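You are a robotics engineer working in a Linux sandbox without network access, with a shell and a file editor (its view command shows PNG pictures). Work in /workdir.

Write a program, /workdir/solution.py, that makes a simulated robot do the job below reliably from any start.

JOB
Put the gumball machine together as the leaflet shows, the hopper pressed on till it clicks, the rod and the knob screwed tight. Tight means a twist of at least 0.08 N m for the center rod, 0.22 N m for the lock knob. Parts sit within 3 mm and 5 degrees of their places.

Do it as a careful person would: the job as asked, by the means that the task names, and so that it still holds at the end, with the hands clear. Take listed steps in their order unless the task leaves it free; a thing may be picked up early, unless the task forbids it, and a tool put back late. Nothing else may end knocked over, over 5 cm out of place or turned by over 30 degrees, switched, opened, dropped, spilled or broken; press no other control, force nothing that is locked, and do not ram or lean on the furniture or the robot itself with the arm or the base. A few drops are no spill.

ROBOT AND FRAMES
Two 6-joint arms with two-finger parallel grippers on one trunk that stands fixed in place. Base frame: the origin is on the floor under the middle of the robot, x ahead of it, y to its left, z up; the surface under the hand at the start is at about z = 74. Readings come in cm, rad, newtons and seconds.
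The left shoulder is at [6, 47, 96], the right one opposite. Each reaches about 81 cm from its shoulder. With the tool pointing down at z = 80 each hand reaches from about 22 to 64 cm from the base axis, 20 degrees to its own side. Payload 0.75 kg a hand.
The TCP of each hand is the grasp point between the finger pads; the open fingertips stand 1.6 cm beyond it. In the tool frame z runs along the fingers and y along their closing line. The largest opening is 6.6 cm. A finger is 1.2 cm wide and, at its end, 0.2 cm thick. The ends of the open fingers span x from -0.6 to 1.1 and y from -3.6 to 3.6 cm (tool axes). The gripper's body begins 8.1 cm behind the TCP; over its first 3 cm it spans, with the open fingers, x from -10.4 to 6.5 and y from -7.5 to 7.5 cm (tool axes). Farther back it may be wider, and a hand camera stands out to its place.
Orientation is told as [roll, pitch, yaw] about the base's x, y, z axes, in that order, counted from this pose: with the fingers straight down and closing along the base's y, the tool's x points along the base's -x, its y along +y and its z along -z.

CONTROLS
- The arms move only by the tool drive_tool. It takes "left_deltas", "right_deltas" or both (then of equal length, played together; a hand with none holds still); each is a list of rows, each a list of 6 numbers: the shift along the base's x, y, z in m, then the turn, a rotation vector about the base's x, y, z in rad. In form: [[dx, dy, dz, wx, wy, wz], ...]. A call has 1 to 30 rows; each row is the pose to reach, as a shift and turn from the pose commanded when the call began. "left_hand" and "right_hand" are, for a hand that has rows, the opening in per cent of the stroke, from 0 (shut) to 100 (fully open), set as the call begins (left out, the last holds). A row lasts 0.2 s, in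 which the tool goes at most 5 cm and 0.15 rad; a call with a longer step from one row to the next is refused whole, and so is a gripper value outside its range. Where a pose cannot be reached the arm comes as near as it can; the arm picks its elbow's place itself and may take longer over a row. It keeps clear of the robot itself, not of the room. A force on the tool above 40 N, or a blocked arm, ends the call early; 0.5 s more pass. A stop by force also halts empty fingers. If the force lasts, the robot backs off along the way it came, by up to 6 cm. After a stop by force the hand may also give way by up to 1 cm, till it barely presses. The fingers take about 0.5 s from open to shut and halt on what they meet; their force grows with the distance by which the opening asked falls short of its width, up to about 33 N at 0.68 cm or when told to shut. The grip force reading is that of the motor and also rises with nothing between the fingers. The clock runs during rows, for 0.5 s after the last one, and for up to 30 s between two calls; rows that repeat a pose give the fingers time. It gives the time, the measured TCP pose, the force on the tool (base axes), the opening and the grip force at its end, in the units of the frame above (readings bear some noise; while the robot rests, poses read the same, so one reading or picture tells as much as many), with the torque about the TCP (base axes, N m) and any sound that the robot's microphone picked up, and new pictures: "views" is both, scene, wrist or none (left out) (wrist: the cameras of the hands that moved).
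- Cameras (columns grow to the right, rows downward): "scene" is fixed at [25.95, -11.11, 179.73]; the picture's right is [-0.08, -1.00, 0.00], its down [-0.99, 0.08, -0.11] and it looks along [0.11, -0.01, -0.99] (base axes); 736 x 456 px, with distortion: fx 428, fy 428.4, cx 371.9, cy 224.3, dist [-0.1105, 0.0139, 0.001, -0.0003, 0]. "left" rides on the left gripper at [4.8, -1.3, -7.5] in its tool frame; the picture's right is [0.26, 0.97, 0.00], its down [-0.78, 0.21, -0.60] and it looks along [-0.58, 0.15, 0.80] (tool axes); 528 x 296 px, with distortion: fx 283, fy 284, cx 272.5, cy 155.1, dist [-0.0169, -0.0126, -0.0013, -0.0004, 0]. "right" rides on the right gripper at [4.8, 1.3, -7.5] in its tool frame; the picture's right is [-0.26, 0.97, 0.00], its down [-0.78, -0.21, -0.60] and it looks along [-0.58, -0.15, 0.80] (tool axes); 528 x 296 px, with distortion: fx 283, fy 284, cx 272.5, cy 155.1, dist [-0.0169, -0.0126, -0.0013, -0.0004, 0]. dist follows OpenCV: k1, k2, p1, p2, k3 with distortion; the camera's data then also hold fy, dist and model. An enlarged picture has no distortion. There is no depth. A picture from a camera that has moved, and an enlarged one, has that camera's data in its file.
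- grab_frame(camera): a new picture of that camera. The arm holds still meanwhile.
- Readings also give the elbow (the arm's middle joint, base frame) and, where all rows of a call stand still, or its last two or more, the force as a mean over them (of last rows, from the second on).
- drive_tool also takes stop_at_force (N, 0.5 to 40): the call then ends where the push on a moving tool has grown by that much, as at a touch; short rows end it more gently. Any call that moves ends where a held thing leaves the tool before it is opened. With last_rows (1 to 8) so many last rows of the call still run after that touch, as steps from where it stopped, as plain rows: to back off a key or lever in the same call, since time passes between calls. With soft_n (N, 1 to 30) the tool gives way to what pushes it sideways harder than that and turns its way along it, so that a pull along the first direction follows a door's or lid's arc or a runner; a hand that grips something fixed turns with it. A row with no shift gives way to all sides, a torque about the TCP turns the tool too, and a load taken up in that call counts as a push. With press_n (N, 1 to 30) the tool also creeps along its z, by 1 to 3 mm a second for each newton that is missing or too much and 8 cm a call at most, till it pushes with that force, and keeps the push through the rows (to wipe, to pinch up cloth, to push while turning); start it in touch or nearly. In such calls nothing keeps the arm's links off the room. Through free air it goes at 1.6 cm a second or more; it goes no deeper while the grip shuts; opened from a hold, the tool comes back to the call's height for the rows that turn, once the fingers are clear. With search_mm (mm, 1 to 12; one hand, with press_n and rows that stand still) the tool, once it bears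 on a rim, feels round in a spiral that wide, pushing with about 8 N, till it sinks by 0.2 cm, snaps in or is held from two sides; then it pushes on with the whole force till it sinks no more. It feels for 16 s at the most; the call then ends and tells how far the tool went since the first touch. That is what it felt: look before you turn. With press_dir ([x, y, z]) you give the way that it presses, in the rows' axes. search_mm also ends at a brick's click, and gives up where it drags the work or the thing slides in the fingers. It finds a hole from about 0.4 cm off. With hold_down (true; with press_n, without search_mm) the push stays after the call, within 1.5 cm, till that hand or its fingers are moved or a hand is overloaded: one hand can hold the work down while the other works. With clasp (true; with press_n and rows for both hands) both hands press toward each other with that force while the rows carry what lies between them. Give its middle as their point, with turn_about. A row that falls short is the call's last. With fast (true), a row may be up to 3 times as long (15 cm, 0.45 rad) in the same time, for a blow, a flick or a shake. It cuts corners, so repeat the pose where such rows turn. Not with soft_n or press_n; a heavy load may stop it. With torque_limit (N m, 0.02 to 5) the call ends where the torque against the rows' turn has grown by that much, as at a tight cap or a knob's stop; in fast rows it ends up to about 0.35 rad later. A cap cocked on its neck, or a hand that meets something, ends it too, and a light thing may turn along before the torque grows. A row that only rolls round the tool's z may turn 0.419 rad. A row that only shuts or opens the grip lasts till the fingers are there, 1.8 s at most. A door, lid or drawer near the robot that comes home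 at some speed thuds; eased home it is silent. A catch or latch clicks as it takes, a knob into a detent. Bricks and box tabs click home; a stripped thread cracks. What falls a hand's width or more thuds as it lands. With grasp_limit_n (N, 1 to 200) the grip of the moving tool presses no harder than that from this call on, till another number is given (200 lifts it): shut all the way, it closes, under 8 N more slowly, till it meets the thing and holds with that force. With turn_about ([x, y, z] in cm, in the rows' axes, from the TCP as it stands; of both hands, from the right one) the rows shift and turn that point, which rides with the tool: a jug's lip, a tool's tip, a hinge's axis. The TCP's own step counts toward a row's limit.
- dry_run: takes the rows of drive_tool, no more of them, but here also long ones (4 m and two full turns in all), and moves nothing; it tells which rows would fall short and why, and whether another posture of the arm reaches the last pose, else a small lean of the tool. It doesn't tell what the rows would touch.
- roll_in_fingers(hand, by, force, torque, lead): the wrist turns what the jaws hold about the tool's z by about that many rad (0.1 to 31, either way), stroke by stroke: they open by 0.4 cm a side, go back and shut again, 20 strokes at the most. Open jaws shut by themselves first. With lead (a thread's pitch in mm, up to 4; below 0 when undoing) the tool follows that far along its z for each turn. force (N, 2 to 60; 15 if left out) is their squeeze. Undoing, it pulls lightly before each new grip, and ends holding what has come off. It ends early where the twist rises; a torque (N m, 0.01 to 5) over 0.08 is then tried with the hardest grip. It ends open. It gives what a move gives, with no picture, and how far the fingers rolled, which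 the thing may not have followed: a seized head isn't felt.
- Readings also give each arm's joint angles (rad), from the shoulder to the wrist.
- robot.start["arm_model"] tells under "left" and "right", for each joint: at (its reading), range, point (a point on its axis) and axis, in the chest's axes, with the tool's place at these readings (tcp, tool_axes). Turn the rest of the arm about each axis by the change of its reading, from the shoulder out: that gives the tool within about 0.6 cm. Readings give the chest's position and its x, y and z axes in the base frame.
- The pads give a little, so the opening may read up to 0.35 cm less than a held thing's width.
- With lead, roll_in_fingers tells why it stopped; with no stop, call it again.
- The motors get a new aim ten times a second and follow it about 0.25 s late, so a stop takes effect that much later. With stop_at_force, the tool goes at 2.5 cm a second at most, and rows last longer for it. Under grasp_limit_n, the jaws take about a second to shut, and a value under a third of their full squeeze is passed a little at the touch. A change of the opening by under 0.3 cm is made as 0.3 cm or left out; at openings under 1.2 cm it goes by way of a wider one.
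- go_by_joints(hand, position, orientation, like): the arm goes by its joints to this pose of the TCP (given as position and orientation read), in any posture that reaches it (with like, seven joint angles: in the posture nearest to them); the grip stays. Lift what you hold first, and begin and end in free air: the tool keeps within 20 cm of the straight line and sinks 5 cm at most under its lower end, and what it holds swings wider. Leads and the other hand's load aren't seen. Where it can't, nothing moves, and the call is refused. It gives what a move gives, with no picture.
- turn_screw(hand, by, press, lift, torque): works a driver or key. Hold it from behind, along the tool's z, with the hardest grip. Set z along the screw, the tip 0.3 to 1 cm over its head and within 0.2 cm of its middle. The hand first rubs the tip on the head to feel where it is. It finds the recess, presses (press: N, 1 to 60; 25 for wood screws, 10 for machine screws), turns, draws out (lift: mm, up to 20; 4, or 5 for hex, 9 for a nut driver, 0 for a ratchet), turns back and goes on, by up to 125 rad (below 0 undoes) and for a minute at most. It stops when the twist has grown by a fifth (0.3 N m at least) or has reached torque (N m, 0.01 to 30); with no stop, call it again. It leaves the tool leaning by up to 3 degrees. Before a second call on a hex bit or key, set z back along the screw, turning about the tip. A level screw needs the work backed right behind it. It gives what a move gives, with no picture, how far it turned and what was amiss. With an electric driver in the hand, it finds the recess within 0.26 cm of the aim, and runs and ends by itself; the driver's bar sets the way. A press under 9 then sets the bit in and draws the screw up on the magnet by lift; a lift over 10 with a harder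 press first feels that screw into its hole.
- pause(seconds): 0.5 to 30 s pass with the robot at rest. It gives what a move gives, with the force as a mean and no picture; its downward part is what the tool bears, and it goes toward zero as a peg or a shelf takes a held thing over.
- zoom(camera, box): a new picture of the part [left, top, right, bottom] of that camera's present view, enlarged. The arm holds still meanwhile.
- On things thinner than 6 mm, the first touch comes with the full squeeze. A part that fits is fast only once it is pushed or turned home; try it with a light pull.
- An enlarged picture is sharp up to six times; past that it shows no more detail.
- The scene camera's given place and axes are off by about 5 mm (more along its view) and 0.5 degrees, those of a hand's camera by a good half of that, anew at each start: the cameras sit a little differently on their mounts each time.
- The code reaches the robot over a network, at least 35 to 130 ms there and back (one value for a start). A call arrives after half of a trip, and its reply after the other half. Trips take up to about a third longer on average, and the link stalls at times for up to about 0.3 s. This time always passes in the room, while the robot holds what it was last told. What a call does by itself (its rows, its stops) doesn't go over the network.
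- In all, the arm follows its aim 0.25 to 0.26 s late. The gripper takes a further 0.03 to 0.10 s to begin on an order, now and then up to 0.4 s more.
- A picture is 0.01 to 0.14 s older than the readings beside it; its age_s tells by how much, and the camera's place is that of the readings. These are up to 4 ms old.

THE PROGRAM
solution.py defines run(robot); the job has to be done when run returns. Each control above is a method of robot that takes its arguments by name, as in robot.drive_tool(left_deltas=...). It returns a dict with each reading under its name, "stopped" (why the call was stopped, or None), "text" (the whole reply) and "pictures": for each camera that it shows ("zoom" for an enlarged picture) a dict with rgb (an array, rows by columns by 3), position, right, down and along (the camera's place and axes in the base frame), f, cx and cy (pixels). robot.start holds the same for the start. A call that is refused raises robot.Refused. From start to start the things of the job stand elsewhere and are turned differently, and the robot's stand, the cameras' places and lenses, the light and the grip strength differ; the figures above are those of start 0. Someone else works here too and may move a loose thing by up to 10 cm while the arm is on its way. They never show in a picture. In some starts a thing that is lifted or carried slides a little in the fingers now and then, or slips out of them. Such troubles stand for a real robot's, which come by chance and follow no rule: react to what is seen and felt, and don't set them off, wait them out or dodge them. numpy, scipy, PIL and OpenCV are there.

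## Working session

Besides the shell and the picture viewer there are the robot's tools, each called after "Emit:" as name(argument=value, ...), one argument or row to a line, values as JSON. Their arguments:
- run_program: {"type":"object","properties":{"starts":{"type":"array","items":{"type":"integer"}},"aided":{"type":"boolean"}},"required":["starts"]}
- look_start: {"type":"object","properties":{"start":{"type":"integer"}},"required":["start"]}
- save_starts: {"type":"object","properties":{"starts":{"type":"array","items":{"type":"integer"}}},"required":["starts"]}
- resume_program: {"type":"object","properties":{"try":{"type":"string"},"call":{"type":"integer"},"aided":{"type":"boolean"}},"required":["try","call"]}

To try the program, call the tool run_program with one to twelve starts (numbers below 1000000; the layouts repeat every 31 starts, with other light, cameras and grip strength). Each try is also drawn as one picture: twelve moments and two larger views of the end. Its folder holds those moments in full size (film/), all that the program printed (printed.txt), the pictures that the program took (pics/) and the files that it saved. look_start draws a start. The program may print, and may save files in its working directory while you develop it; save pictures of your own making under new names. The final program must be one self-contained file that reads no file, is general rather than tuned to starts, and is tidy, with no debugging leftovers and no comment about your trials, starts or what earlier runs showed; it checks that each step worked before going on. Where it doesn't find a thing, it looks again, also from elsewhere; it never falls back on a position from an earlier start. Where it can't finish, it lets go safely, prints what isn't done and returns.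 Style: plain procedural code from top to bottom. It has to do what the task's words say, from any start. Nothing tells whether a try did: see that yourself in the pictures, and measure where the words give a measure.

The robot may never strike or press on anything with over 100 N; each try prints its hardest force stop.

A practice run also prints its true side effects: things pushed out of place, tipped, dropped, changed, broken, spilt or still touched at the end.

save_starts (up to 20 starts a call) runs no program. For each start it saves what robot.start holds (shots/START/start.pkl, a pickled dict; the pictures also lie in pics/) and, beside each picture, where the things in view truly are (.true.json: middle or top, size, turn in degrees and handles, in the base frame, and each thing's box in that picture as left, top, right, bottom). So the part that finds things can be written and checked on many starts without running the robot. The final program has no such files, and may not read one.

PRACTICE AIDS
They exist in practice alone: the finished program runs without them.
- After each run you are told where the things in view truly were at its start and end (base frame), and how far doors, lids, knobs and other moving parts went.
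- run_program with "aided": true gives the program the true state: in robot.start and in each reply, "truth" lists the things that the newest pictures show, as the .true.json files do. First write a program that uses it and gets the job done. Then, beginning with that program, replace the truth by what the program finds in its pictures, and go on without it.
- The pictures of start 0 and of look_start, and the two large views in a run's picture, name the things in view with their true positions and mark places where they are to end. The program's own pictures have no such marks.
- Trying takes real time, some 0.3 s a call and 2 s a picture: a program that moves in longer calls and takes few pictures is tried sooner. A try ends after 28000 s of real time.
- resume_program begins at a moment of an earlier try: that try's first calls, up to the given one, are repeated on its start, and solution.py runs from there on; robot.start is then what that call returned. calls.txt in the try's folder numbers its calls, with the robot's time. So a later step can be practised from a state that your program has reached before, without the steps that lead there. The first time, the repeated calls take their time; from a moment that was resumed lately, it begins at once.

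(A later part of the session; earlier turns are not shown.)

```bash
cd /workdir; cat src/a_geometry.py src/b_parts.py src/c_pictures.py
```

```text
"""Puts the gumball machine together.

Every part has a small 3-D model. The edges of these models are matched in the pictures, and one Kalman filter
keeps the places of the parts, the hands and the cameras. Lengths are in cm, angles in rad.
"""
import re
from contextlib import suppress

import cv2
import numpy as np
from scipy.spatial import ConvexHull
from scipy.spatial.transform import Rotation

HANDS = ("left", "right")
TABLE_Z = 74.0
UP = np.array([0.0, 0.0, 1.0])
PLAIN, RED, BLACK, STEEL, GOLD, WHITE, BLUE, GLASS, FINGER = range(9)


# ---------------------------------------------------------------- poses (4 x 4 matrices)

def turn(vector):
    return cv2.Rodrigues(np.array(vector, float))[0]


def turn_vector(rot):
    return Rotation.from_matrix(rot).as_rotvec()


def pose(place=(0, 0, 0), rot=None, yaw=0.0):
    out = np.eye(4)
    out[:3, :3] = turn([0, 0, yaw]) if rot is None else rot
    out[:3, 3] = place
    return out


def inverse(t):
    return pose(-t[:3, :3].T @ t[:3, 3], t[:3, :3].T)


def apply(t, points):
    return np.asarray(points, float) @ t[:3, :3].T + t[:3, 3]


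def twist(step, pivot=np.zeros(3)):
    """The motion that turns by step[3:] about the pivot and then shifts by step[:3]."""
    rot = turn(step[3:])
    return pose(pivot - rot @ pivot + step[:3], rot)


def difference(a, b):
    """The shift and the turn that lead from pose b to pose a."""
    return np.r_[a[:3, 3] - b[:3, 3], turn_vector(a[:3, :3] @ b[:3, :3].T)]


def yaw_of(t):
    return float(np.arctan2(t[1, 0] - t[0, 1], t[0, 0] + t[1, 1]))


def tilt_of(t):
    return float(np.arccos(np.clip(t[2, 2], -1, 1)))


def wrap(angle, period=2 * np.pi):
    return (angle + period / 2) % period - period / 2


def length(vector):
    return float(np.linalg.norm(vector))


def corners(half, low, high):
    return np.mgrid[-half:half:2j, -half:half:2j, low:high:2j].reshape(3, -1).T


def ramp(value, zero, one):
    return np.clip((value - zero) / (one - zero), 0, 1)


# ---------------------------------------------------------------- the arms

SHOULDER = {"left": np.array([6.0, 47.0, 96.0]), "right": np.array([6.0, -47.0, 96.0])}
OUTWARD = {"left": 1, "right": -1}
LINKS = np.array([[0, 0, 0], [6, 0, 30], [0, 0, 30], [0, 0, 0], [0, 0, 0], [0, 0, 20.0]])
AXES = np.array([[0, 0, 1], [0, 1, 0], [0, 1, 0], [0, 0, 1], [0, 1, 0], [0, 0, 1.0]])
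DOWN = np.diag([-1.0, 1, -1])


def forward(hand, joints):
    """The tool's pose at these joint angles, and how it shifts and turns with each of them."""
    rot, place, axes, places = np.eye(3), SHOULDER[hand], [], []
    for angle, axis, link in zip(joints, AXES, LINKS):
        axes.append(rot @ axis)
        places.append(place)
        rot = rot @ turn(axis * angle)
        place = place + rot @ link
    return pose(place, rot), np.vstack([np.cross(axes, place - np.array(places)).T, np.array(axes).T])


def wrist_of(hand, tool):
    return tool[:3, 3] - LINKS[5, 2] * tool[:3, 2] - SHOULDER[hand]


def joints_for(hand, tool):
    wrist = wrist_of(hand, tool)
    upper, fore, span = length(LINKS[1]), length(LINKS[2]), length(wrist)
    crook = np.arctan2(LINKS[1, 0], LINKS[1, 2])
    bend = np.arccos(np.clip((span ** 2 - upper ** 2 - fore ** 2) / (2 * upper * fore), -1, 1))
    heading = np.arctan2(wrist[1], wrist[0])
    pitch = np.arctan2(length(wrist[:2]), wrist[2]) - np.arctan2(fore * np.sin(bend), upper + fore * np.cos(bend))
    m = (turn([0, 0, heading]) @ turn([0, pitch + bend, 0])).T @ tool[:3, :3]
    return np.array([heading, pitch - crook, bend + crook, np.arctan2(m[1, 2], m[0, 2]),
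                     np.arccos(np.clip(m[2, 2], -1, 1)), np.arctan2(m[2, 1], -m[2, 0])])


def read_pose(reply, hand):
    return pose(reply[hand + "_position"], Rotation.from_euler("xyz", reply[hand + "_orientation"]).as_matrix() @ DOWN)


# ---------------------------------------------------------------- meshes

def loft(loops, colour, closed=False):
    """A solid through counter-clockwise loops of equal length, listed bottom, outside, top."""
    loops = np.array(loops, float)
    count, n = loops.shape[:2]
    faces = [[k * n + i, k * n + (i + 1) % n, (k + 1) % count * n + (i + 1) % n, (k + 1) % count * n + i]
             for k in range(count - (not closed)) for i in range(n)]
    if not closed:
        faces += [list(range(n - 1, -1, -1)), list(range((count - 1) * n, count * n))]
    return {"points": loops.reshape(-1, 3), "faces": faces, "colours": [colour] * len(faces)}


def lathe(profile, colour, closed=False, sides=40):
    angles = np.arange(sides) * 2 * np.pi / sides
    return loft([[(r * np.cos(a), r * np.sin(a), z) for a in angles] for r, z in profile], colour, closed)


def prism(outline, low, high, colour):
    return loft([[(x, y, z) for x, y in outline] for z in (low, high)], colour)


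def rectangle(x0, x1, y0, y1, z):
    return [(x0, y0, z), (x1, y0, z), (x1, y1, z), (x0, y1, z)]


def block(x0, x1, y0, y1, low, high, colour):
    return loft([rectangle(x0, x1, y0, y1, z) for z in (low, high)], colour)


def oblong(x, y, z, cut):
    """A level rectangle of these half sizes with its corners cut."""
    return [(a, b, z) for a, b in [(x, cut - y), (x, y - cut), (x - cut, y), (cut - x, y),
                                   (-x, y - cut), (-x, cut - y), (cut - x, -y), (x - cut, -y)]]


def moved(piece, t):
    return dict(piece, points=apply(t, piece["points"]))


def mesh(*pieces):
    """Joins pieces and lists their face normals and their edges with the two faces at each."""
    points, faces, colours = np.zeros((0, 3)), [], []
    for piece in pieces:
        faces += [np.array(face) + len(points) for face in piece["faces"]]
        points = np.vstack([points, piece["points"]])
        colours += piece["colours"]
    normals = np.array([np.cross(points[f], points[np.roll(f, -1)]).sum(0) for f in faces])
    normals /= np.linalg.norm(normals, axis=1, keepdims=True) + 1e-12
    owner = {(a, b): k for k, f in enumerate(faces) for a, b in zip(f, np.roll(f, -1))}
    edges = np.array([(a, b, k, owner[b, a]) for (a, b), k in owner.items() if a < b])
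    middle = (points.min(0) + points.max(0)) / 2
    return {"points": points, "faces": faces, "normals": normals, "edges": edges, "colours": np.array(colours),
            "first": np.array([f[0] for f in faces]), "middle": middle,
            "radius": np.linalg.norm(points - middle, axis=1).max(),
            "sharp": (normals[edges[:, 2]] * normals[edges[:, 3]]).sum(1) < 0.8}


# ---------------------------------------------------------------- the parts (origin in the middle of the foot)

def base_mesh():
    out, inner, slot, floor, rail = 5.2, 4.62, 2.29, 4.19, 4.73
    walls = [(slot, -out), (out, -out), (out, out), (-out, out), (-out, -out), (-slot, -out), (-slot, -inner),
             (-inner, -inner), (-inner, inner), (inner, inner), (inner, -inner), (slot, -inner)]
    return mesh(loft([oblong(6.4, 6.4, 0.05, 0.15), oblong(6.4, 6.4, 0.92, 0.15), oblong(6.21, 6.21, 1.11, 0.1)], RED),
                block(-out, out, -out, out, 1.11, floor, RED), prism(walls, floor, 9.0, RED),
                block(-slot, slot, -out, -inner, floor, 4.48, RED),
                block(2.75, 2.98, -1.41, 3.0, floor, rail, RED), block(-2.98, -2.75, -1.41, 3.0, floor, rail, RED),
                block(-2.05, 2.05, -2.05, -1.82, floor, rail, RED), block(-2.05, 2.05, 3.29, 3.51, floor, rail, RED),
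                block(-1.5, 1.5, -5.75, -out, 1.4, 3.85, STEEL))


def cup_mesh():
    return mesh(loft([oblong(2.5, 2.39, 0, 0.18), oblong(2.5, 2.39, 3.76, 0.18), oblong(2.28, 2.17, 3.76, 0.05),
                      oblong(2.28, 2.17, 0.2, 0.05)], BLACK))


def mechanism_mesh():
    half = [(2.8, -0.74), (2.8, -0.39), (2.17, -0.39), (2.17, 0.39), (2.75, 0.39), (2.75, 1.53)]
    return mesh(prism(half + [(-x, y) for x, y in half[::-1]], 0, 4.5, STEEL),
                block(-1.67, 1.67, -2.04, -1.28, 1.47, 2.06, GOLD), block(-1.28, 1.28, -0.7, -0.48, 4.4, 4.51, BLACK))


def hopper_mesh():
    return mesh(block(-5.2, 5.2, -5.2, 5.2, 0.55, 1.08, RED),
                lathe([(3.64, 1.08), (3.9, 1.08), (3.9, 2.68), (3.64, 2.95)], RED, True),
                lathe([(0.48, 1.08), (0.48, 3.35)], RED, sides=16), lathe([(0.3, 3.35), (0.3, 4.9)], STEEL, sides=16))


def wheel_mesh():
    return mesh(lathe([(3.04, 0), (3.4, 0), (3.4, 0.87), (3.04, 0.87)], WHITE, True),
                lathe([(0.55, 0), (1.05, 0), (1.05, 2.48), (0.55, 2.48)], WHITE, True, 24),
                *[moved(block(1.0, 3.06, -0.2, 0.2, 0, 0.87, WHITE), pose(yaw=k * np.pi / 3)) for k in range(6)])


def plate_mesh():
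    angles = np.linspace(0, 0.97, 6)
    blade = [(3.4 * np.cos(a), 3.4 * np.sin(a)) for a in angles] + [(1.5 * np.cos(a), 1.5 * np.sin(a)) for a in angles[::-1]]
    return mesh(lathe([(1.22, 0), (1.7, 0), (1.7, 1.58), (1.22, 1.58)], BLUE, True, 32),
                *[moved(prism(blade, 0, 0.34, BLUE), pose(yaw=k * 2 * np.pi / 3)) for k in range(3)])


def rod_mesh():
    return mesh(lathe([(0.8, 0), (0.8, 7.0)], STEEL, sides=6), lathe([(0.285, 7.0), (0.285, 11.0)], STEEL, sides=16))


def stand_mesh():
    return mesh(loft([oblong(2.6, 2.6, 0, 0.08), oblong(2.6, 2.6, 2.5, 0.08), oblong(1.04, 1.04, 2.5, 0.01),
                      oblong(1.04, 1.04, 0.4, 0.01)], BLACK))


def globe_mesh():
    ball = [(5.95 * np.cos(a), 4.8 + 5.29 * np.sin(a)) for a in np.linspace(-0.74, 0.83, 12)]
    foot, neck = [(4.03, 1.1), (4.03, 0), (4.33, 0), (4.33, 1.1)], [(3.94, 8.75), (3.94, 9.6), (3.6, 9.6), (3.6, 8.75)]
    return mesh(lathe(foot + ball + neck, GLASS, sides=48))


def ring_mesh():
    return mesh(lathe([(4.0, 0), (4.4, 0), (4.4, 1.2), (3.35, 1.2), (3.35, 0.78), (4.0, 0.78)], BLACK, True, 48))


def lid_mesh():
    return mesh(lathe([(0.4, 0), (4.85, 0), (4.85, 0.64), (4.38, 1.16), (1.6, 1.85), (1.6, 3.1), (0.4, 3.1)],
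                      RED, True, 48))


def knob_mesh():
    return mesh(lathe([(1.38, 0), (1.38, 1.5), (1.19, 1.81), (0.65, 2.1)], GOLD, sides=24))


def finger_mesh(opening, whole):
    """Both fingers in the tool's frame: their wedges alone, or whole."""
    sections = [(-3.3, -2.24, 1.46, 0.5, 2.33), (1.5, -0.5, 0.5, 0.0, 0.16)]
    if whole:
        sections = [(-6.2, -3.3, 2.7, 0.8, 2.9), (-5.2, -3.0, 2.8, 0.7, 2.9), (-4.0, -2.55, 2.2, 0.58, 2.6)] + sections
    spans = lambda side, near, far: sorted((side * (opening / 2 + near), side * (opening / 2 + far)))
    return mesh(*[loft([rectangle(TIP_X + x0, TIP_X + x1, *spans(side, near, far), z) for z, x0, x1, near, far in sections], FINGER)
                  for side in (1, -1)])


TIP_X = 0.35
HOPPER_PLUG = mesh(block(-4.5, 4.5, -2.5, 2.5, 0, 0.55, RED))
MESHES = {"base": base_mesh(), "cup": cup_mesh(), "mechanism": mechanism_mesh(), "hopper": hopper_mesh(),
          "wheel": wheel_mesh(), "plate": plate_mesh(), "rod": rod_mesh(), "globe": globe_mesh(), "ring": ring_mesh(),
          "lid": lid_mesh(), "knob": knob_mesh(), "stand": stand_mesh()}


# ---------------------------------------------------------------- pictures

SHADES = np.array([[170, 170, 170], [130, 25, 30], [35, 35, 35], [170, 170, 170], [170, 130, 40], [170, 170, 170],
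                   [35, 70, 130], [170, 170, 170], [25, 25, 25]], np.float32)


def camera_pose(picture):
    u, _, vt = np.linalg.svd(np.array([picture["right"], picture["down"], picture["along"]], float).T)
    return pose(picture["position"], u @ vt)


def make_view(picture, camera):
    """A picture without distortion, with its lens and with how much each pixel looks like each material."""
    rgb, f, cx, cy = picture["rgb"], picture["f"], picture["cx"], picture["cy"]
    if picture.get("dist") is not None:
        lens = np.array([[f, 0, cx], [0, picture.get("fy", f), cy], [0, 0, 1.0]])
        plain = np.array([[f, 0, cx], [0, f, cy], [0, 0, 1.0]])
        maps = cv2.initUndistortRectifyMap(lens, np.array(picture["dist"], float), None, plain, rgb.shape[1::-1], cv2.CV_32FC1)
        rgb = cv2.remap(rgb, *maps, cv2.INTER_CUBIC, borderMode=cv2.BORDER_REPLICATE)
    image = cv2.GaussianBlur(rgb.astype(np.float32), (0, 0), 0.8)
    r, g, b = image.transpose(2, 0, 1)
    gold = ramp((g - b) / (g + b + 20), 0.16, 0.3)
    red = ramp((r - g) / (r + g + 20), 0.08, 0.22) * (1 - gold)
    blue = ramp((b - r) / (b + r + 20), 0.08, 0.25)
    grey, bright = 1 - np.maximum(np.maximum(red, gold), blue), image.max(2)
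    black, anything = grey * ramp(bright, 135, 85), np.ones_like(r)
    looks = np.array([anything, red, black, anything, gold, grey * ramp(bright, 35, 70), blue, anything, black])
    return {"rgb": rgb, "image": image, "looks": looks, "camera": camera, "pose": camera_pose(picture), "f": f,
            "centre": np.array([cx, cy], float), "size": np.array(rgb.shape[1::-1])}


def pixels(view, points):
    local = apply(inverse(view["pose"]), points)
    return local[..., :2] / np.maximum(local[..., 2:], 0.3) * view["f"] + view["centre"]


def on_level(view, uv, z):
    """Where the rays through these pixels meet the level z."""
    flat = (np.asarray(uv, float) - view["centre"]) / view["f"]
    ray = np.concatenate([flat, np.ones(flat.shape[:-1] + (1,))], -1) @ view["pose"][:3, :3].T
    return view["pose"][:3, 3] + ray * (z - view["pose"][2, 3]) / ray[..., 2:]


def render(view, things):
    """Which face shows at each pixel (0: none), and each face's plane, normal, material and thing."""
    width, height = view["size"]
    nearness, index = np.zeros((height, width), np.float32), np.zeros((height, width), np.int32)
    planes, normals, colours, owners = [np.zeros((1, 3))], [np.zeros((1, 3))], [[PLAIN]], [[-1]]
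    count, (cx, cy), f = 1, view["centre"], view["f"]
    xs, ys = np.arange(width, dtype=np.float32), np.arange(height, dtype=np.float32)[:, None]
    to_pixels = np.array([[1 / f, 0, -cx / f], [0, 1 / f, -cy / f], [0, 0, 1]])
    for number, (shape, place) in enumerate(things):
        local = inverse(view["pose"]) @ place
        points, normal = apply(local, shape["points"]), shape["normals"] @ local[:3, :3].T
        offset = (normal * points[shape["first"]]).sum(1)
        plane = normal / np.minimum(offset, -1e-6)[:, None] @ to_pixels
        uv = np.clip(points[:, :2] / np.maximum(points[:, 2:], 0.3) * f + view["centre"], -3e4, 3e4)
        fine = np.round(uv * 16).astype(np.int32)
        for k in np.flatnonzero((offset < -1e-3) & (shape["colours"] != GLASS)):
            face = shape["faces"][k]
            x0, y0, w, h = cv2.boundingRect(fine[face] >> 4)
            x1, y1, x0, y0 = min(x0 + w + 1, width), min(y0 + h + 1, height), max(x0, 0), max(y0, 0)
            if x1 <= x0 or y1 <= y0:
                continue
            mask = np.zeros((y1 - y0, x1 - x0), np.uint8)
            cv2.fillPoly(mask, [fine[face] - np.int32([x0 * 16, y0 * 16])], 1, shift=4)
            a, b, c = plane[k].tolist()
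            near = np.minimum(a * xs[x0:x1] + (b * ys[y0:y1] + c), 1 / max(points[face, 2].min(), 0.3))
            mask = mask.view(bool) & (near > nearness[y0:y1, x0:x1])
            nearness[y0:y1, x0:x1][mask] = near[mask]
            index[y0:y1, x0:x1][mask] = count + k
        count += len(plane)
        planes.append(plane)
        normals.append(normal)
        colours.append(shape["colours"])
        owners.append([number] * len(plane))
    return {"index": index, "nearness": nearness, "planes": np.vstack(planes), "normals": np.vstack(normals),
            "colours": np.concatenate(colours), "owners": np.concatenate(owners)}


def edge_normals(view, points, ways):
    way = pixels(view, points + 0.01 * ways) - pixels(view, points)
    return way[:, ::-1] * [1, -1] / (np.linalg.norm(way, axis=1, keepdims=True) + 1e-9)


def edge_samples(view, shape, place, others, margin=5):
    """Points on the edges of a thing that the camera should see, with their directions and the materials beside them."""
    drawn = render(view, [(shape, place)] + others)
    points = apply(place, shape["points"])
    facing = ((shape["normals"] @ place[:3, :3].T) * (view["pose"][:3, 3] - points[shape["first"]])).sum(1) > 0
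    a, b, f1, f2 = shape["edges"].T
    glass = shape["colours"][0] == GLASS
    edges = np.flatnonzero((facing[f1] != facing[f2]) | (shape["sharp"] & (facing[f1] | glass)))
    corners = pixels(view, points)
    sizes = np.minimum(np.linalg.norm(corners[a[edges]] - corners[b[edges]], axis=1), 2000)
    sizes /= np.clip(sizes.sum() / 500, 2, 5)
    ends = np.cumsum(sizes)
    marks = np.arange(0.5, ends[-1])
    which = np.searchsorted(ends, marks)
    share, edges = 1 - (ends[which] - marks) / sizes[which], edges[which]
    ways = points[b[edges]] - points[a[edges]]
    points = points[a[edges]] + ways * share[:, None]
    ways /= np.linalg.norm(ways, axis=1, keepdims=True)
    uv, depth = pixels(view, points), apply(inverse(view["pose"]), points)[:, 2]
    keep = ((uv > 5) & (uv < view["size"] - 6)).all(1) & (depth > 2)
    uv, normals = np.clip(uv, 5, view["size"] - 6), edge_normals(view, points, ways)
    at = lambda picture, spots: picture[tuple(np.round(spots).astype(int).T[::-1])]
    sides = [at(drawn["index"], uv + side * normals) for side in (-2, 2)]
    gaps = [1 / np.maximum((drawn["planes"][s, :2] * uv).sum(1) + drawn["planes"][s, 2], 1e-4) - depth for s in sides]
    colours = np.column_stack([drawn["colours"][s] for s in sides])
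    cover = np.where(drawn["owners"][drawn["index"]] > 0, drawn["nearness"], 0).astype(np.float32)
    keep &= np.minimum(*gaps) > -0.25
    keep &= at(cv2.erode(drawn["nearness"], np.ones((3, 3), np.uint8)), uv) * (depth - 0.25) < 1
    keep &= at(cv2.dilate(cover, np.ones((2 * margin + 1,) * 2, np.uint8)), uv) * (depth - 0.6) < 1
    keep &= (((drawn["normals"][sides[0]] * drawn["normals"][sides[1]]).sum(1) < 0.85) | (np.abs(gaps[0] - gaps[1]) > 0.2)
             | (colours[:, 0] != colours[:, 1]) | glass)
    keep &= ~np.isin(colours, (BLACK, FINGER)).all(1) | (colours == BLACK).all(1)
    return {"points": points[keep], "ways": ways[keep], "colours": colours[keep], "edges": edges[keep], "share": share[keep]}


def edge_merit(view, colours, before, after, step):
    """How well each colour step (0 to 1) suits an edge with these materials at the pixels before and after it."""
    spot = lambda uv: np.clip(uv + 0.5, 0, view["size"] - 1).astype(int).T[::-1]
    (v0, u0), (v1, u1) = spot(before), spot(after)
    looks = view["looks"][colours[:, 0], v0, u0] * view["looks"][colours[:, 1], v1, u1]
    if step is None:
        step = view["image"][v1, u1] - view["image"][v0, u0]
    else:
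        step = step.swapaxes(0, 1)
    size = np.sqrt((step * step).sum(-1))
    wrong = (step * (SHADES[colours[:, 1]] - SHADES[colours[:, 0]])).sum(-1) < 0
    half = np.where(colours[:, 0] == colours[:, 1], 10, np.where(SHADES[colours[:, 0], 1] == SHADES[colours[:, 1], 1], 12, 30))
    return (size / (size + half) * (0.1 + 0.9 * looks) * (1 - 0.8 * wrong)).T


def match_edges(view, edges, width):
    """For each edge point: its normal, how far along that the picture's edge lies, and the merit of the match."""
    uv, normals = pixels(view, edges["points"]), edge_normals(view, edges["points"], edges["ways"])
    reach = int(2.5 * width) + 2
    line = uv[:, None] + np.arange(-reach - 1, reach + 2)[None, :, None] * normals[:, None]
    shade = 0
    for side in (-1.5, 0, 1.5):
        spots = (line + side * (normals[:, ::-1] * [1, -1])[:, None]).astype(np.float32)
        shade = shade + cv2.remap(view["image"], spots[..., 0], spots[..., 1], cv2.INTER_LINEAR, borderMode=cv2.BORDER_REPLICATE) / 3
    step, line = shade[:, 2:] - shade[:, :-2], line[:, 1:-1]
    size, offsets = np.linalg.norm(step, axis=2), np.arange(-reach, reach + 1)
    merit = edge_merit(view, edges["colours"], line - 2.5 * normals[:, None], line + 2.5 * normals[:, None], step * 1.6)
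    merit = merit[:, 1:-1] * (size[:, 1:-1] > size[:, :-2]) * (size[:, 1:-1] >= size[:, 2:])
    merit *= np.exp(-0.5 * (offsets[1:-1] / width) ** 2)
    rows, best = np.arange(len(uv)), merit.argmax(1)
    a, b, c = (size[rows, best + k] for k in range(3))
    return normals, offsets[best + 1] + np.clip((a - c) / (2 * (a - 2 * b + c) - 1e-6), -0.5, 0.5), merit[rows, best]


def pixel_rates(view, points, normals, pivot):
    """How far each point's image moves along its normal for a small shift and turn about the pivot."""
    local = apply(inverse(view["pose"]), points)
    rate = np.column_stack([normals, -(normals * local[:, :2]).sum(1) / local[:, 2]]) * view["f"] / local[:, 2:]
    rate = rate @ view["pose"][:3, :3].T
    return np.hstack([rate, np.cross(points - pivot, rate)])


def shifted(edges, motion):
    return dict(edges, points=apply(motion, edges["points"]), ways=edges["ways"] @ motion[:3, :3].T)


def search_pose(view, edges, pivot, doubt):
    """A few distinct steps, drawn from the doubt about a thing's pose, that bring its edges near those in the picture."""
    few = slice(None, None, 1 + len(edges["points"]) // 130)
    points, colours = edges["points"][few], edges["colours"][few]
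    uv, normals = pixels(view, points), edge_normals(view, points, edges["ways"][few])
    root = np.linalg.cholesky(doubt)
    rates = np.stack([pixel_rates(view, points, np.tile(axis, (len(uv), 1)), pivot) for axis in np.eye(2)], 1) @ root
    _, spread, axes = np.linalg.svd(rates.reshape(-1, 6) / np.sqrt(len(uv)), full_matrices=False)
    rates, root = rates @ axes.T, root @ axes.T
    if spread[0] < 1.5:
        return [np.zeros(6)]
    gap = 2.0
    while np.prod(1 + 3 * spread / gap) > 1500:
        gap *= 1.2
    random = np.random.default_rng(0)
    draws = random.normal(size=(int(np.prod(1 + 3 * spread / gap) * 2) + 100, 6)) * 1.3 * np.minimum(spread / gap, 1)
    for narrowing in range(4):
        spots = uv[:, None] + (rates @ draws.T).transpose(0, 2, 1)
        merit = edge_merit(view, colours, spots - gap * normals[:, None], spots + gap * normals[:, None], None)
        order = np.argsort((draws ** 2).sum(1) / 250 - merit.mean(0))[:300]
        best = []
        while len(order) and len(best) < (8, 6, 4, 3)[narrowing]:
            best.append(draws[order[0]])
            order = order[np.linalg.norm((draws[order] - best[-1]) * spread, axis=1) > 1.5 * gap]
        draws = np.vstack([best] + [draw + random.normal(size=(60, 6)) * np.minimum(0.45 * gap / spread, 0.7) for draw in best])
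        gap = max(2.0, 0.6 * gap)
    return [root @ draw for draw in best]


def refine_pose(view, edges, pivot, doubt, step, widths):
    """Fits edge points to the picture. Gives the step, what the picture tells about it, and the merit of the fit."""
    for width in widths:
        now = shifted(edges, twist(step, pivot))
        normals, offsets, merit = match_edges(view, now, width)
        rates = pixel_rates(view, now["points"], normals, pivot + step[:3])
        blur = 0.02 * view["f"] / length(pivot - view["pose"][:3, 3])
        weights = merit / (0.15 * width ** 2 + blur ** 2) * min(0.3, 40 / len(merit))
        told = rates.T @ (rates * weights[:, None])
        pull = rates.T @ (weights * offsets) + told @ step
        step = np.linalg.solve(told + np.linalg.inv(doubt), pull)
    return {"step": step, "told": told, "pull": pull, "merit": merit.mean(), "count": len(merit),
            "surprise": step @ np.linalg.solve(doubt, step)}


def fit_pose(view, shape, place, doubt, others):
    """Where a thing lies in a picture, as a step about its middle from the expected place; None if it is out of sight."""
    pivot = apply(place, shape["middle"])
    edges = edge_samples(view, shape, place, others)
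    if len(edges["points"]) < 15:
        return None
    fits = [refine_pose(view, edges, pivot, doubt, step, (3, 3, 2, 2, 1.5)) for step in search_pose(view, edges, pivot, doubt)]
    step = max(fits, key=lambda fit: fit["merit"] - fit["surprise"] / 250)["step"]
    edges = edge_samples(view, shape, twist(step, pivot) @ place, others)
    if len(edges["points"]) < 15:
        return None
    return refine_pose(view, shifted(edges, inverse(twist(step, pivot))), pivot, doubt, step, (2, 2, 1.5, 1.5, 1.5))
```

```bash
cd /workdir; cat src/d_filter.py src/d_finding.py
```

```text
# ---------------------------------------------------------------- the filter: frames that hang on one another

FRAMES = ["table", "scene", "left", "right", "left eye", "right eye", "left joints", "right joints"] + list(MESHES)
SLOT = {name: slice(6 * k, 6 * k + 6) for k, name in enumerate(FRAMES)}
SAG = np.array([0.07, 0.07, 0.07, 0.0035, 0.0035, 0.0035])


def new_world(robot):
    start = robot.start
    world = {"robot": robot, "reply": start, "parent": dict.fromkeys(MESHES, "table"), "local": {},
             "doubt": np.eye(6 * len(FRAMES)) * 1e-8, "offsets": {}, "read": {}, "mount": {}, "aim": {}, "bias": {}, "way": {}, "lens": {}, "held": {}, "seats": {}, "shift": np.zeros(3), "stuck": set(), "astray": set(), "mishaps": 0, "back": np.inf, "heard": "", "idle twists": [], "twists": [0.0] * 3}
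    set_frame(world, "table", None, pose([0, 0, TABLE_Z]), [0, 0, 0.15, 0, 0, 0])
    set_frame(world, "scene", None, camera_pose(start["pictures"]["scene"]), [0.5, 0.5, 1.0, 0.009, 0.009, 0.009])
    for hand in HANDS:
        world["read"][hand] = read_pose(start, hand)
        world["aim"][hand] = joints_for(hand, pose(start[hand + "_position"], DOWN))
        world["mount"][hand] = inverse(world["read"][hand]) @ camera_pose(start["pictures"][hand])
        world["offsets"][hand], world["bias"][hand], world["way"][hand] = np.zeros((3, 6))
        loosen(world, hand + " joints", [0.008, 0.012, 0.012, 0.035, 0.035, 0.05])
        set_frame(world, hand, None, pose(), SAG)
        set_frame(world, hand + " eye", hand, world["mount"][hand], [0.35, 0.35, 0.35, 0.005, 0.005, 0.005])
    for camera, picture in start["pictures"].items():
        world["lens"][camera] = dict(picture, size=np.array(picture["rgb"].shape[1::-1]))
    return world


def set_frame(world, name, parent, local, spread):
    world["parent"][name], world["local"][name] = parent, local
    world["doubt"][SLOT[name]] = 0
    world["doubt"][:, SLOT[name]] = 0
    loosen(world, name, spread)


def loosen(world, name, spread):
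    """Adds to the doubt about a frame. For a part, the spread is along and about the room's axes."""
    change = np.kron(np.eye(2), placed(world, name)[:3, :3].T if name in MESHES else np.eye(3)) * spread
    world["doubt"][SLOT[name], SLOT[name]] += change @ change.T + 1e-8 * np.eye(6)


def arm_state(world, hand):
    """The tool's pose with the joints' zero errors put right, and how it changes with them."""
    joints = joints_for(hand, world["read"][hand])
    true, rates = forward(hand, joints + world["offsets"][hand])
    return true @ inverse(forward(hand, joints)[0]) @ world["read"][hand], rates


def placed(world, name):
    parent, local = world["parent"][name], world["local"][name]
    if name in HANDS:
        return arm_state(world, name)[0] @ local
    return local if parent is None else placed(world, parent) @ local


def rates_of(world, name, pivot):
    """How a frame shifts at the pivot, and turns, with each number of the filter's state."""
    rates = np.zeros((6, 6 * len(FRAMES)))
    while name is not None:
        place = placed(world, name)
        carry = np.eye(6)
        carry[:3, 3:] = np.cross(np.eye(3), pivot - place[:3, 3]).T
        rates[:, SLOT[name]] = carry @ np.kron(np.eye(2), place[:3, :3])
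        if name in HANDS:
            rates[:, SLOT[name + " joints"]] = carry @ arm_state(world, name)[1]
        name = world["parent"][name]
    return rates


def learn(world, rates, told, pull):
    """Takes in a measurement of rates @ state, given by its information matrix and vector."""
    gain = world["doubt"] @ rates.T @ np.linalg.inv(np.eye(len(told)) + told @ rates @ world["doubt"] @ rates.T)
    step = gain @ pull
    doubt = world["doubt"] - gain @ told @ rates @ world["doubt"]
    world["doubt"] = (doubt + doubt.T) / 2
    for name in world["local"]:
        world["local"][name] = world["local"][name] @ twist(step[SLOT[name]])
    for hand in HANDS:
        world["offsets"][hand] = world["offsets"][hand] + step[SLOT[hand + " joints"]]


def hang(world, name, parent):
    """Hangs a frame on another one, leaving its place and what is known about that as they are."""
    place = placed(world, name)
    change = np.eye(6 * len(FRAMES))
    change[SLOT[name]] = np.kron(np.eye(2), place[:3, :3].T) @ (rates_of(world, name, place[:3, 3])
                                                               - rates_of(world, parent, place[:3, 3]))
    world["doubt"] = change @ world["doubt"] @ change.T
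    world["parent"][name], world["local"][name] = parent, inverse(placed(world, parent)) @ place


def note_reading(world, hand, reading):
    """Takes in a new reading of a hand's pose; the farther it has moved, the less is known of its sag."""
    step = difference(reading, world["read"][hand])
    world["read"][hand] = reading
    kept = np.exp(-(length(step[:3]) + 20 * length(step[3:])) / 25)
    world["local"][hand] = twist(kept * difference(world["local"][hand], pose()))
    world["doubt"][SLOT[hand]] *= kept
    world["doubt"][:, SLOT[hand]] *= kept
    loosen(world, hand, SAG * np.sqrt(1 - kept ** 2))


def call(world, control, **arguments):
    reply = getattr(world["robot"], control)(**arguments)
    world["heard"] += str(reply.get("heard") or "")
    if "right_position" in reply:
        world["reply"] = reply
        for hand in HANDS:
            note_reading(world, hand, read_pose(reply, hand))
    return reply


# ---------------------------------------------------------------- looking

# The merit from which on a fit is used, and that from which on it shows beyond doubt that a part lies just so.
LEAST_MERIT = dict.fromkeys(FRAMES, 0.24) | {"globe": 0.2, "rod": 0.3, "cup": 0.2, "knob": 0.17}
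SURE_MERIT = dict.fromkeys(FRAMES, 0.36) | {"globe": 0.38, "knob": 0.32, "stand": 0.45, "rod": 0.45, "mechanism": 0.43}
SIZE_ERROR = 0.05


def eye_of(camera):
    return camera if camera == "scene" else camera + " eye"


def opening(world, hand):
    return world["reply"][hand + "_gripper_width"]


def snap(world, camera, points=None):
    """A new picture, enlarged on these points if any are given."""
    if points is None:
        view = make_view(call(world, "grab_frame", camera=camera)["pictures"][camera], camera)
    else:
        view = make_view(call(world, "zoom", camera=camera, box=box_round(world, camera, points))["pictures"]["zoom"], camera)
    if camera in HANDS:
        note_reading(world, camera, view["pose"] @ inverse(world["mount"][camera]))
    view["pose"] = placed(world, eye_of(camera))
    return view


def box_round(world, camera, points):
    lens = world["lens"][camera]
    local = apply(inverse(placed(world, eye_of(camera))), points)
    flat = local[:, :2] / np.maximum(local[:, 2:], 1)
    uv = np.clip(flat * (1 + lens["dist"][0] * np.minimum((flat ** 2).sum(1, keepdims=True), 1)) * lens["f"]
                 + [lens["cx"], lens["cy"]], 0, lens["size"])
    size = np.maximum(uv.max(0) - uv.min(0) + 16, 5.5 * lens["f"] / max(local[:, 2].mean(), 1))
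    half = lens["size"] / 2 * np.clip((size / lens["size"]).max(), 1 / 6, 0.98)
    middle = np.clip((uv.min(0) + uv.max(0)) / 2, half, lens["size"] - half)
    return [int(value) for value in np.r_[middle - half, middle + half]]


def outline(world, name, extra=0.0):
    """Points all round a part, pushed outward by the extra distance."""
    shape = MESHES[name]
    spokes = shape["points"][::1 + len(shape["points"]) // 100] - shape["middle"]
    return apply(placed(world, name), shape["middle"] + spokes * (1 + extra / np.linalg.norm(spokes, axis=1, keepdims=True)))


def in_the_way(world, view, without, shape, place):
    """The other things that show near a thing in a picture."""
    things = [(MESHES[name], placed(world, name)) for name in MESHES if name not in without and name in world["local"]]
    eye = view["pose"][:3, 3]

    def cone(thing):
        way = apply(thing[1], thing[0]["middle"]) - eye
        return way / length(way), np.arcsin(min(thing[0]["radius"] / length(way), 1))

    way, width = cone((shape, place))
    things = [thing for thing in things if np.arccos(np.clip(cone(thing)[0] @ way, -1, 1)) < cone(thing)[1] + width]
    return things + [(finger_mesh(opening(world, hand), True), placed(world, hand)) for hand in HANDS]


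def measure(world, view, name):
    """Fits a part, or a hand's fingers, to a picture, without changing what is known.

    The models' sizes are a little off, so how large a part looks says only so much about its distance.
    """
    view["pose"], place = placed(world, eye_of(view["camera"])), placed(world, name)
    shape = finger_mesh(opening(world, name), False) if name in HANDS else MESHES[name]
    pivot = apply(place, shape["middle"])
    rates = rates_of(world, name, pivot) - rates_of(world, eye_of(view["camera"]), pivot)
    depth = np.r_[pivot - view["pose"][:3, 3], 0, 0, 0] * SIZE_ERROR / shape["radius"] * (name not in HANDS)
    doubt = rates @ world["doubt"] @ rates.T + np.outer(depth, depth) + 1e-8 * np.eye(6)
    fit = fit_pose(view, shape, place, doubt, [] if name in HANDS else in_the_way(world, view, [name], shape, place))
    if fit:
        kept = np.eye(6) - np.outer(fit["told"] @ depth, depth) / (1 + depth @ fit["told"] @ depth)
        fit.update(rates=rates, told=kept @ fit["told"], pull=kept @ fit["pull"])
    return fit


def convincing(fit, least):
    return bool(fit and fit["merit"] > least and fit["surprise"] < 40)


def observe(world, view, name, least=None):
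    """Learns from a picture where a thing is. Tells whether it was seen."""
    fit = measure(world, view, name)
    seen = convincing(fit, least or LEAST_MERIT[name])
    if seen:
        learn(world, fit["rates"], fit["told"], fit["pull"])
    return seen


# ---------------------------------------------------------------- finding the parts on the table

CELL = 0.25
GRID = np.mgrid[16:80:CELL, -62:42:CELL, TABLE_Z:TABLE_Z + 1][..., 0].transpose(1, 2, 0)
# For each part as seen from above: its material, the height and the two radii at which that shows, and after
# how many degrees of turn it looks the same.
SIGNS = {"base": (RED, 4, 0, 7.2, 360), "lid": (RED, 1, 0, 4.8, 0), "hopper": (RED, 1.1, 0, 6.0, 90), "ring": (BLACK, 1, 3.3, 4.4, 0),
         "plate": (BLUE, 0.5, 1.2, 3.2, 120), "knob": (GOLD, 1.2, 0, 1.3, 0), "globe": (GLASS, 5, 3.8, 5.8, 0),
         "cup": (BLACK, 2.5, 0, 2.7, 180), "stand": (BLACK, 1.8, 1.2, 2.8, 90), "wheel": (WHITE, 0.9, 0, 3.4, 60),
         "mechanism": (STEEL, 2.5, 0, 2.3, 360), "rod": (STEEL, 1, 0, 3.0, 60)}
# For each part that a fall may tip over: the point to hold it by then, and the turns with which it can come to rest.
TIPPINGS = {"cup": [(0, 0, 2.2), (np.pi / 2, 0, 0), (0, np.pi / 2, 0)], "rod": [(0, 0, 3.8), (np.pi / 2, 0, 0)],
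            "mechanism": [(0, 0.96, 2.9), (0.8, 0, 0), (-np.pi / 2, 0, 0)], "knob": [(0, 0, 0.8), (0, np.pi / 2, 0)]}
ROD_IN_STAND = pose([0, 0, 0.4])
LOOKOUTS = [("right", 28, -25, 0.2), ("left", 28, 15, -0.2), ("right", 45, -42, 1.2), ("left", 45, 30, -1.2)]


def from_above(view, layer, height):
    uv = pixels(view, GRID + UP * height).astype(np.float32)
    return cv2.remap(layer, uv[..., 0], uv[..., 1], cv2.INTER_LINEAR)


def bare_table(view):
    """How much each pixel looks like the table's top."""
    shade = np.log(view["image"] + 8)
    middle = from_above(view, shade, 0)[(np.abs(GRID[..., 0] - 45) < 17) & (np.abs(GRID[..., 1] + 10) < 27)]
    table = np.median(middle[middle[:, 0] > 0], axis=0)
    for allowed in (1.6, 1.0):
        off = shade - table
        bright = off.mean(2)
        bare = (ramp(np.linalg.norm(off - bright[..., None], axis=2) / allowed, 0.07, 0.035)
                * ramp(bright / allowed, -0.35, -0.2) * ramp(bright / allowed, 0.18, 0.1)).astype(np.float32)
        weight = cv2.GaussianBlur(bare, (0, 0), 25)[..., None]
        table = (cv2.GaussianBlur(shade * bare[..., None], (0, 0), 25) + 0.05 * table) / (weight + 0.05)
    return bare


def ring_mean(layer, inner, outer):
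    reach = int(outer / CELL) + 1
    radii = np.hypot(*np.mgrid[-reach:reach + 1, -reach:reach + 1]) * CELL
    kernel = ((radii >= inner) & (radii <= outer)).astype(np.float32)
    return cv2.filter2D(layer, -1, kernel / kernel.sum(), borderType=cv2.BORDER_CONSTANT)


def likely_spots(view, bare, name, taken, last_place):
    """Places where the table shows a patch of a part's size and colour, with their scores, the likeliest first."""
    material, height, inner, outer, _ = SIGNS[name]
    looks = view["looks"][material] if material in (RED, BLUE, GOLD) else 1 - view["looks"][[RED, BLUE]].max(0)
    if material in (BLACK, WHITE, GLASS):
        dark = ramp(view["image"].mean(2) / np.average(view["image"].mean(2), weights=bare + 1e-6), 0.75, 0.55)
        looks = looks * (dark if material == BLACK else 1 - 0.7 * dark)
    patch, around = from_above(view, (looks * (1 - bare)).astype(np.float32), height), from_above(view, bare, height)
    score = (ring_mean(patch, inner, outer) - ring_mean(patch, outer + 0.6, outer + 1.8)) * (0.3 + ring_mean(around, outer + 1, outer + 3))
    for thing in taken:
        score[sideways_gap(thing, GRID) < 0.4 * outer] = 0
    if last_place is not None:
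        score *= 1 - 0.6 * ramp(np.linalg.norm((GRID - last_place[:3, 3])[..., :2], axis=2), 12, 25)
    spots = []
    while score.max() > 0.12 and len(spots) < 5:
        spots.append((score.max(), GRID.reshape(-1, 3)[score.argmax()]))
        score[np.linalg.norm(GRID - spots[-1][1], axis=2) < outer + 2] = 0
    return spots


def resting(name, tipping):
    """The pose of a part that lies tipped over on the table, with the point to hold it by over the origin."""
    rot = turn(tipping)
    return pose(-(rot @ TIPPINGS[name][0]) * [1, 1, 0] - UP * (MESHES[name]["points"] @ rot[2]).min(), rot)


def try_spot(view, name, spot, others, riders, any_way_up):
    """The merit of the best fit of a part near a spot, and its pose there on the table. The riders go along with it."""
    fits, rests = [(0.0, pose())], [(pose(), SIGNS[name][4])]
    if any_way_up and name in TIPPINGS:
        rests += [(resting(name, tipping), 360) for tipping in TIPPINGS[name][1:]]
    for rest, period in rests:
        doubt = np.diag(np.square([0.7, 0.7, 0.2, 0.005, 0.005, 0.15 if period else 0.001]))
        for yaw in np.radians(range(0, max(period, 1), 30)):
            place = pose(spot, yaw=yaw) @ rest
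            fit = fit_pose(view, MESHES[name], place, doubt, others + [(shape, place @ local) for shape, local in riders])
            if fit:
                level = twist(fit["step"], apply(place, MESHES[name]["middle"])) @ pose(spot, yaw=yaw)
                fits.append((fit["merit"] - 0.1 * tipped(rest), pose(level[:3, 3] * [1, 1, 0], yaw=yaw_of(level)) @ rest))
    print("   tried", name, spot, np.round([fit[0] for fit in fits[1:]], 2))  # DBG
    return max(fits, key=lambda fit: fit[0])


def try_stand(view, spot, others):
    """The stand shows little of itself, so it is told by the rod that stands in it."""
    merit, place = try_spot(view, "rod", apply(ROD_IN_STAND, spot), others, [(MESHES["stand"], inverse(ROD_IN_STAND))], False)
    return merit, try_spot(view, "stand", place[:3, 3] + UP * TABLE_Z, others, [(MESHES["rod"], ROD_IN_STAND)], False)[1]


def search(world, camera, names):
    """Searches all that a camera sees for these parts. Gives the names of those that it didn't find."""
    if not names:
        return []
    view, missing = overview(world, camera), list(names)
    bare = bare_table(view)
    for name in names:
        best, size, known = (0.0,), SIGNS[name][3] + 2, name in world["local"]
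        aboard = machine(world)[1:] * (name == "base")
        riders = [(MESHES[other], inverse(placed(world, name)) @ placed(world, other)) for other in aboard]
        for score, spot in likely_spots(view, bare, name, obstacles(world, missing + aboard), placed(world, name) if known else None):
            if 0.75 * score > best[0] and spot[0] < world["back"]:
                close = snap(world, camera, spot + corners(size + 3 * (name == "rod"), 0, BODIES["rod" if name == "stand" else name][3]))
                others = in_the_way(world, close, missing + aboard, MESHES[name], pose(spot))
                merit, place = try_stand(close, spot, others) if name == "stand" else try_spot(close, name, spot, others, riders, known)
                if merit > SURE_MERIT[name] and score * merit > best[0]:
                    best = (score * merit, place, close)
        if best[0]:
            set_frame(world, name, "table", best[1], [0.1, 0.1, 0, 0, 0, 0.03])
            fit = measure(world, best[2], name)
            if fit:
                loosen(world, name, [10, 10, 0, 0, 0, 0.1])
                learn(world, fit["rates"], fit["told"], fit["pull"])
                missing.remove(name)
    return missing


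def overview(world, camera):
    return snap(world, camera, None if camera in HANDS else np.mgrid[21:75:2j, -56:36:2j, TABLE_Z:TABLE_Z + 1].reshape(3, -1).T)


def rod_in_stand(world):
    """Looks from near by whether the rod stands or leans in its stand."""
    last_place = world["local"]["rod"]
    stand_rod(world, yaw_of(last_place), [0.25, 0.25, 0.03, 0.08, 0.08, 0.15])
    travel(world, "right", view_pose(world, "right", "rod", 0.4), width=FULL_OPENING)
    there = look_at(world, "right", "rod", 3.0) and look_at(world, "right", "rod", least=SURE_MERIT["rod"])
    park(world, "right")
    if not there:
        world["local"]["rod"] = last_place
    return there


def stand_rod(world, yaw, spread):
    set_frame(world, "rod", "stand", ROD_IN_STAND @ pose(yaw=yaw - yaw_of(world["local"]["stand"])), spread)
    hang(world, "rod", "table")


def find(world, names):
    """Looks for parts from above and then, as long as any is missing, with the hands' cameras from several sides."""
    for hand in HANDS:
        park(world, hand)
    if "rod" in names and rod_in_stand(world):
        names = [name for name in names if name != "rod"]
    missing = search(world, "scene", names)
    for hand, x, y, yaw in LOOKOUTS:
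        if missing:
            travel(world, hand, pose([x, y, 108], turn([0, 0, yaw]) @ DOWN), width=FULL_OPENING)
            missing = search(world, hand, missing)
            park(world, hand)
    if missing and search(world, "scene", missing):
        raise Trouble("not found: " + ", ".join(missing))


def survey(world):
    """Finds all parts, and ties what the camera above sees to what the right hand sees."""
    find(world, [name for name in SIGNS if name != "rod"])
    stand_rod(world, wrap(yaw_of(world["local"]["stand"]), np.pi / 2), [0.1, 0.1, 0, 0.01, 0.01, 0.05])
    view = overview(world, "scene")
    bare = bare_table(view)
    mark_out(world, from_above(view, bare, 0) > 0.5)
    for hand in HANDS:
        calibrate(world, hand)
    travel(world, "right", view_pose(world, "right", "base", 0.4))
    look_at(world, "right", "base", 3.0)
    look_at(world, "right", "base")
    mark_out(world, from_above(dict(view, pose=placed(world, "scene")), bare, 0) > 0.5)


def mark_out(world, bare):
    """Takes for the place to work in what lies between the parts, and the bare table within the box round them."""
    points = np.vstack([footprint(name, placed(world, name)) for name in BODIES])
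    sides = ConvexHull(points[:, :2]).equations
    between = (GRID[..., :2] @ sides[:, :2].T + sides[:, 2]).max(-1) < 0
    boxed = ((GRID > points.min(0)) & (GRID < points.max(0)))[..., :2].all(-1)
    world["area"] = CELL * cv2.distanceTransform((between | boxed & bare).astype(np.uint8), cv2.DIST_L2, 5)
    world["back"] = max(points[:, 0].max() + 1.5, placed(world, "stand")[0, 3] + 10)


def has_gone(world, view, name):
    """Tells whether the camera above has a clear view of a part's place and doesn't see the part there."""
    loosen(world, name, [0.05, 0.05, 0, 0, 0, 0.005])
    if convincing(measure(world, view, name), SURE_MERIT[name]):
        return False
    fit = measure(world, snap(world, "scene", outline(world, name, 2)), name)
    return fit is not None and not convincing(fit, SURE_MERIT[name])


def review(world):
    """Checks from above that the loose parts still are where they were, and finds those that aren't."""
    for hand in HANDS:
        park(world, hand)
    view = overview(world, "scene")
    for name in ["base"] + loose(world):
        if name not in ("rod", *world["astray"]) and has_gone(world, view, name):
            world["astray"].add(name)
    lost = [name for name in SIGNS if name in world["astray"]]
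    if lost:
        print("   lost", lost)  # DBG
        search(world, "scene", [name for name in lost if world["parent"][name] != "table"])
        find(world, [name for name in lost if world["parent"][name] == "table"])
        world["astray"].clear()
        world["back"] = max([world["back"]] + [outline(world, name)[:, 0].max() + 1.5 for name in lost])
```

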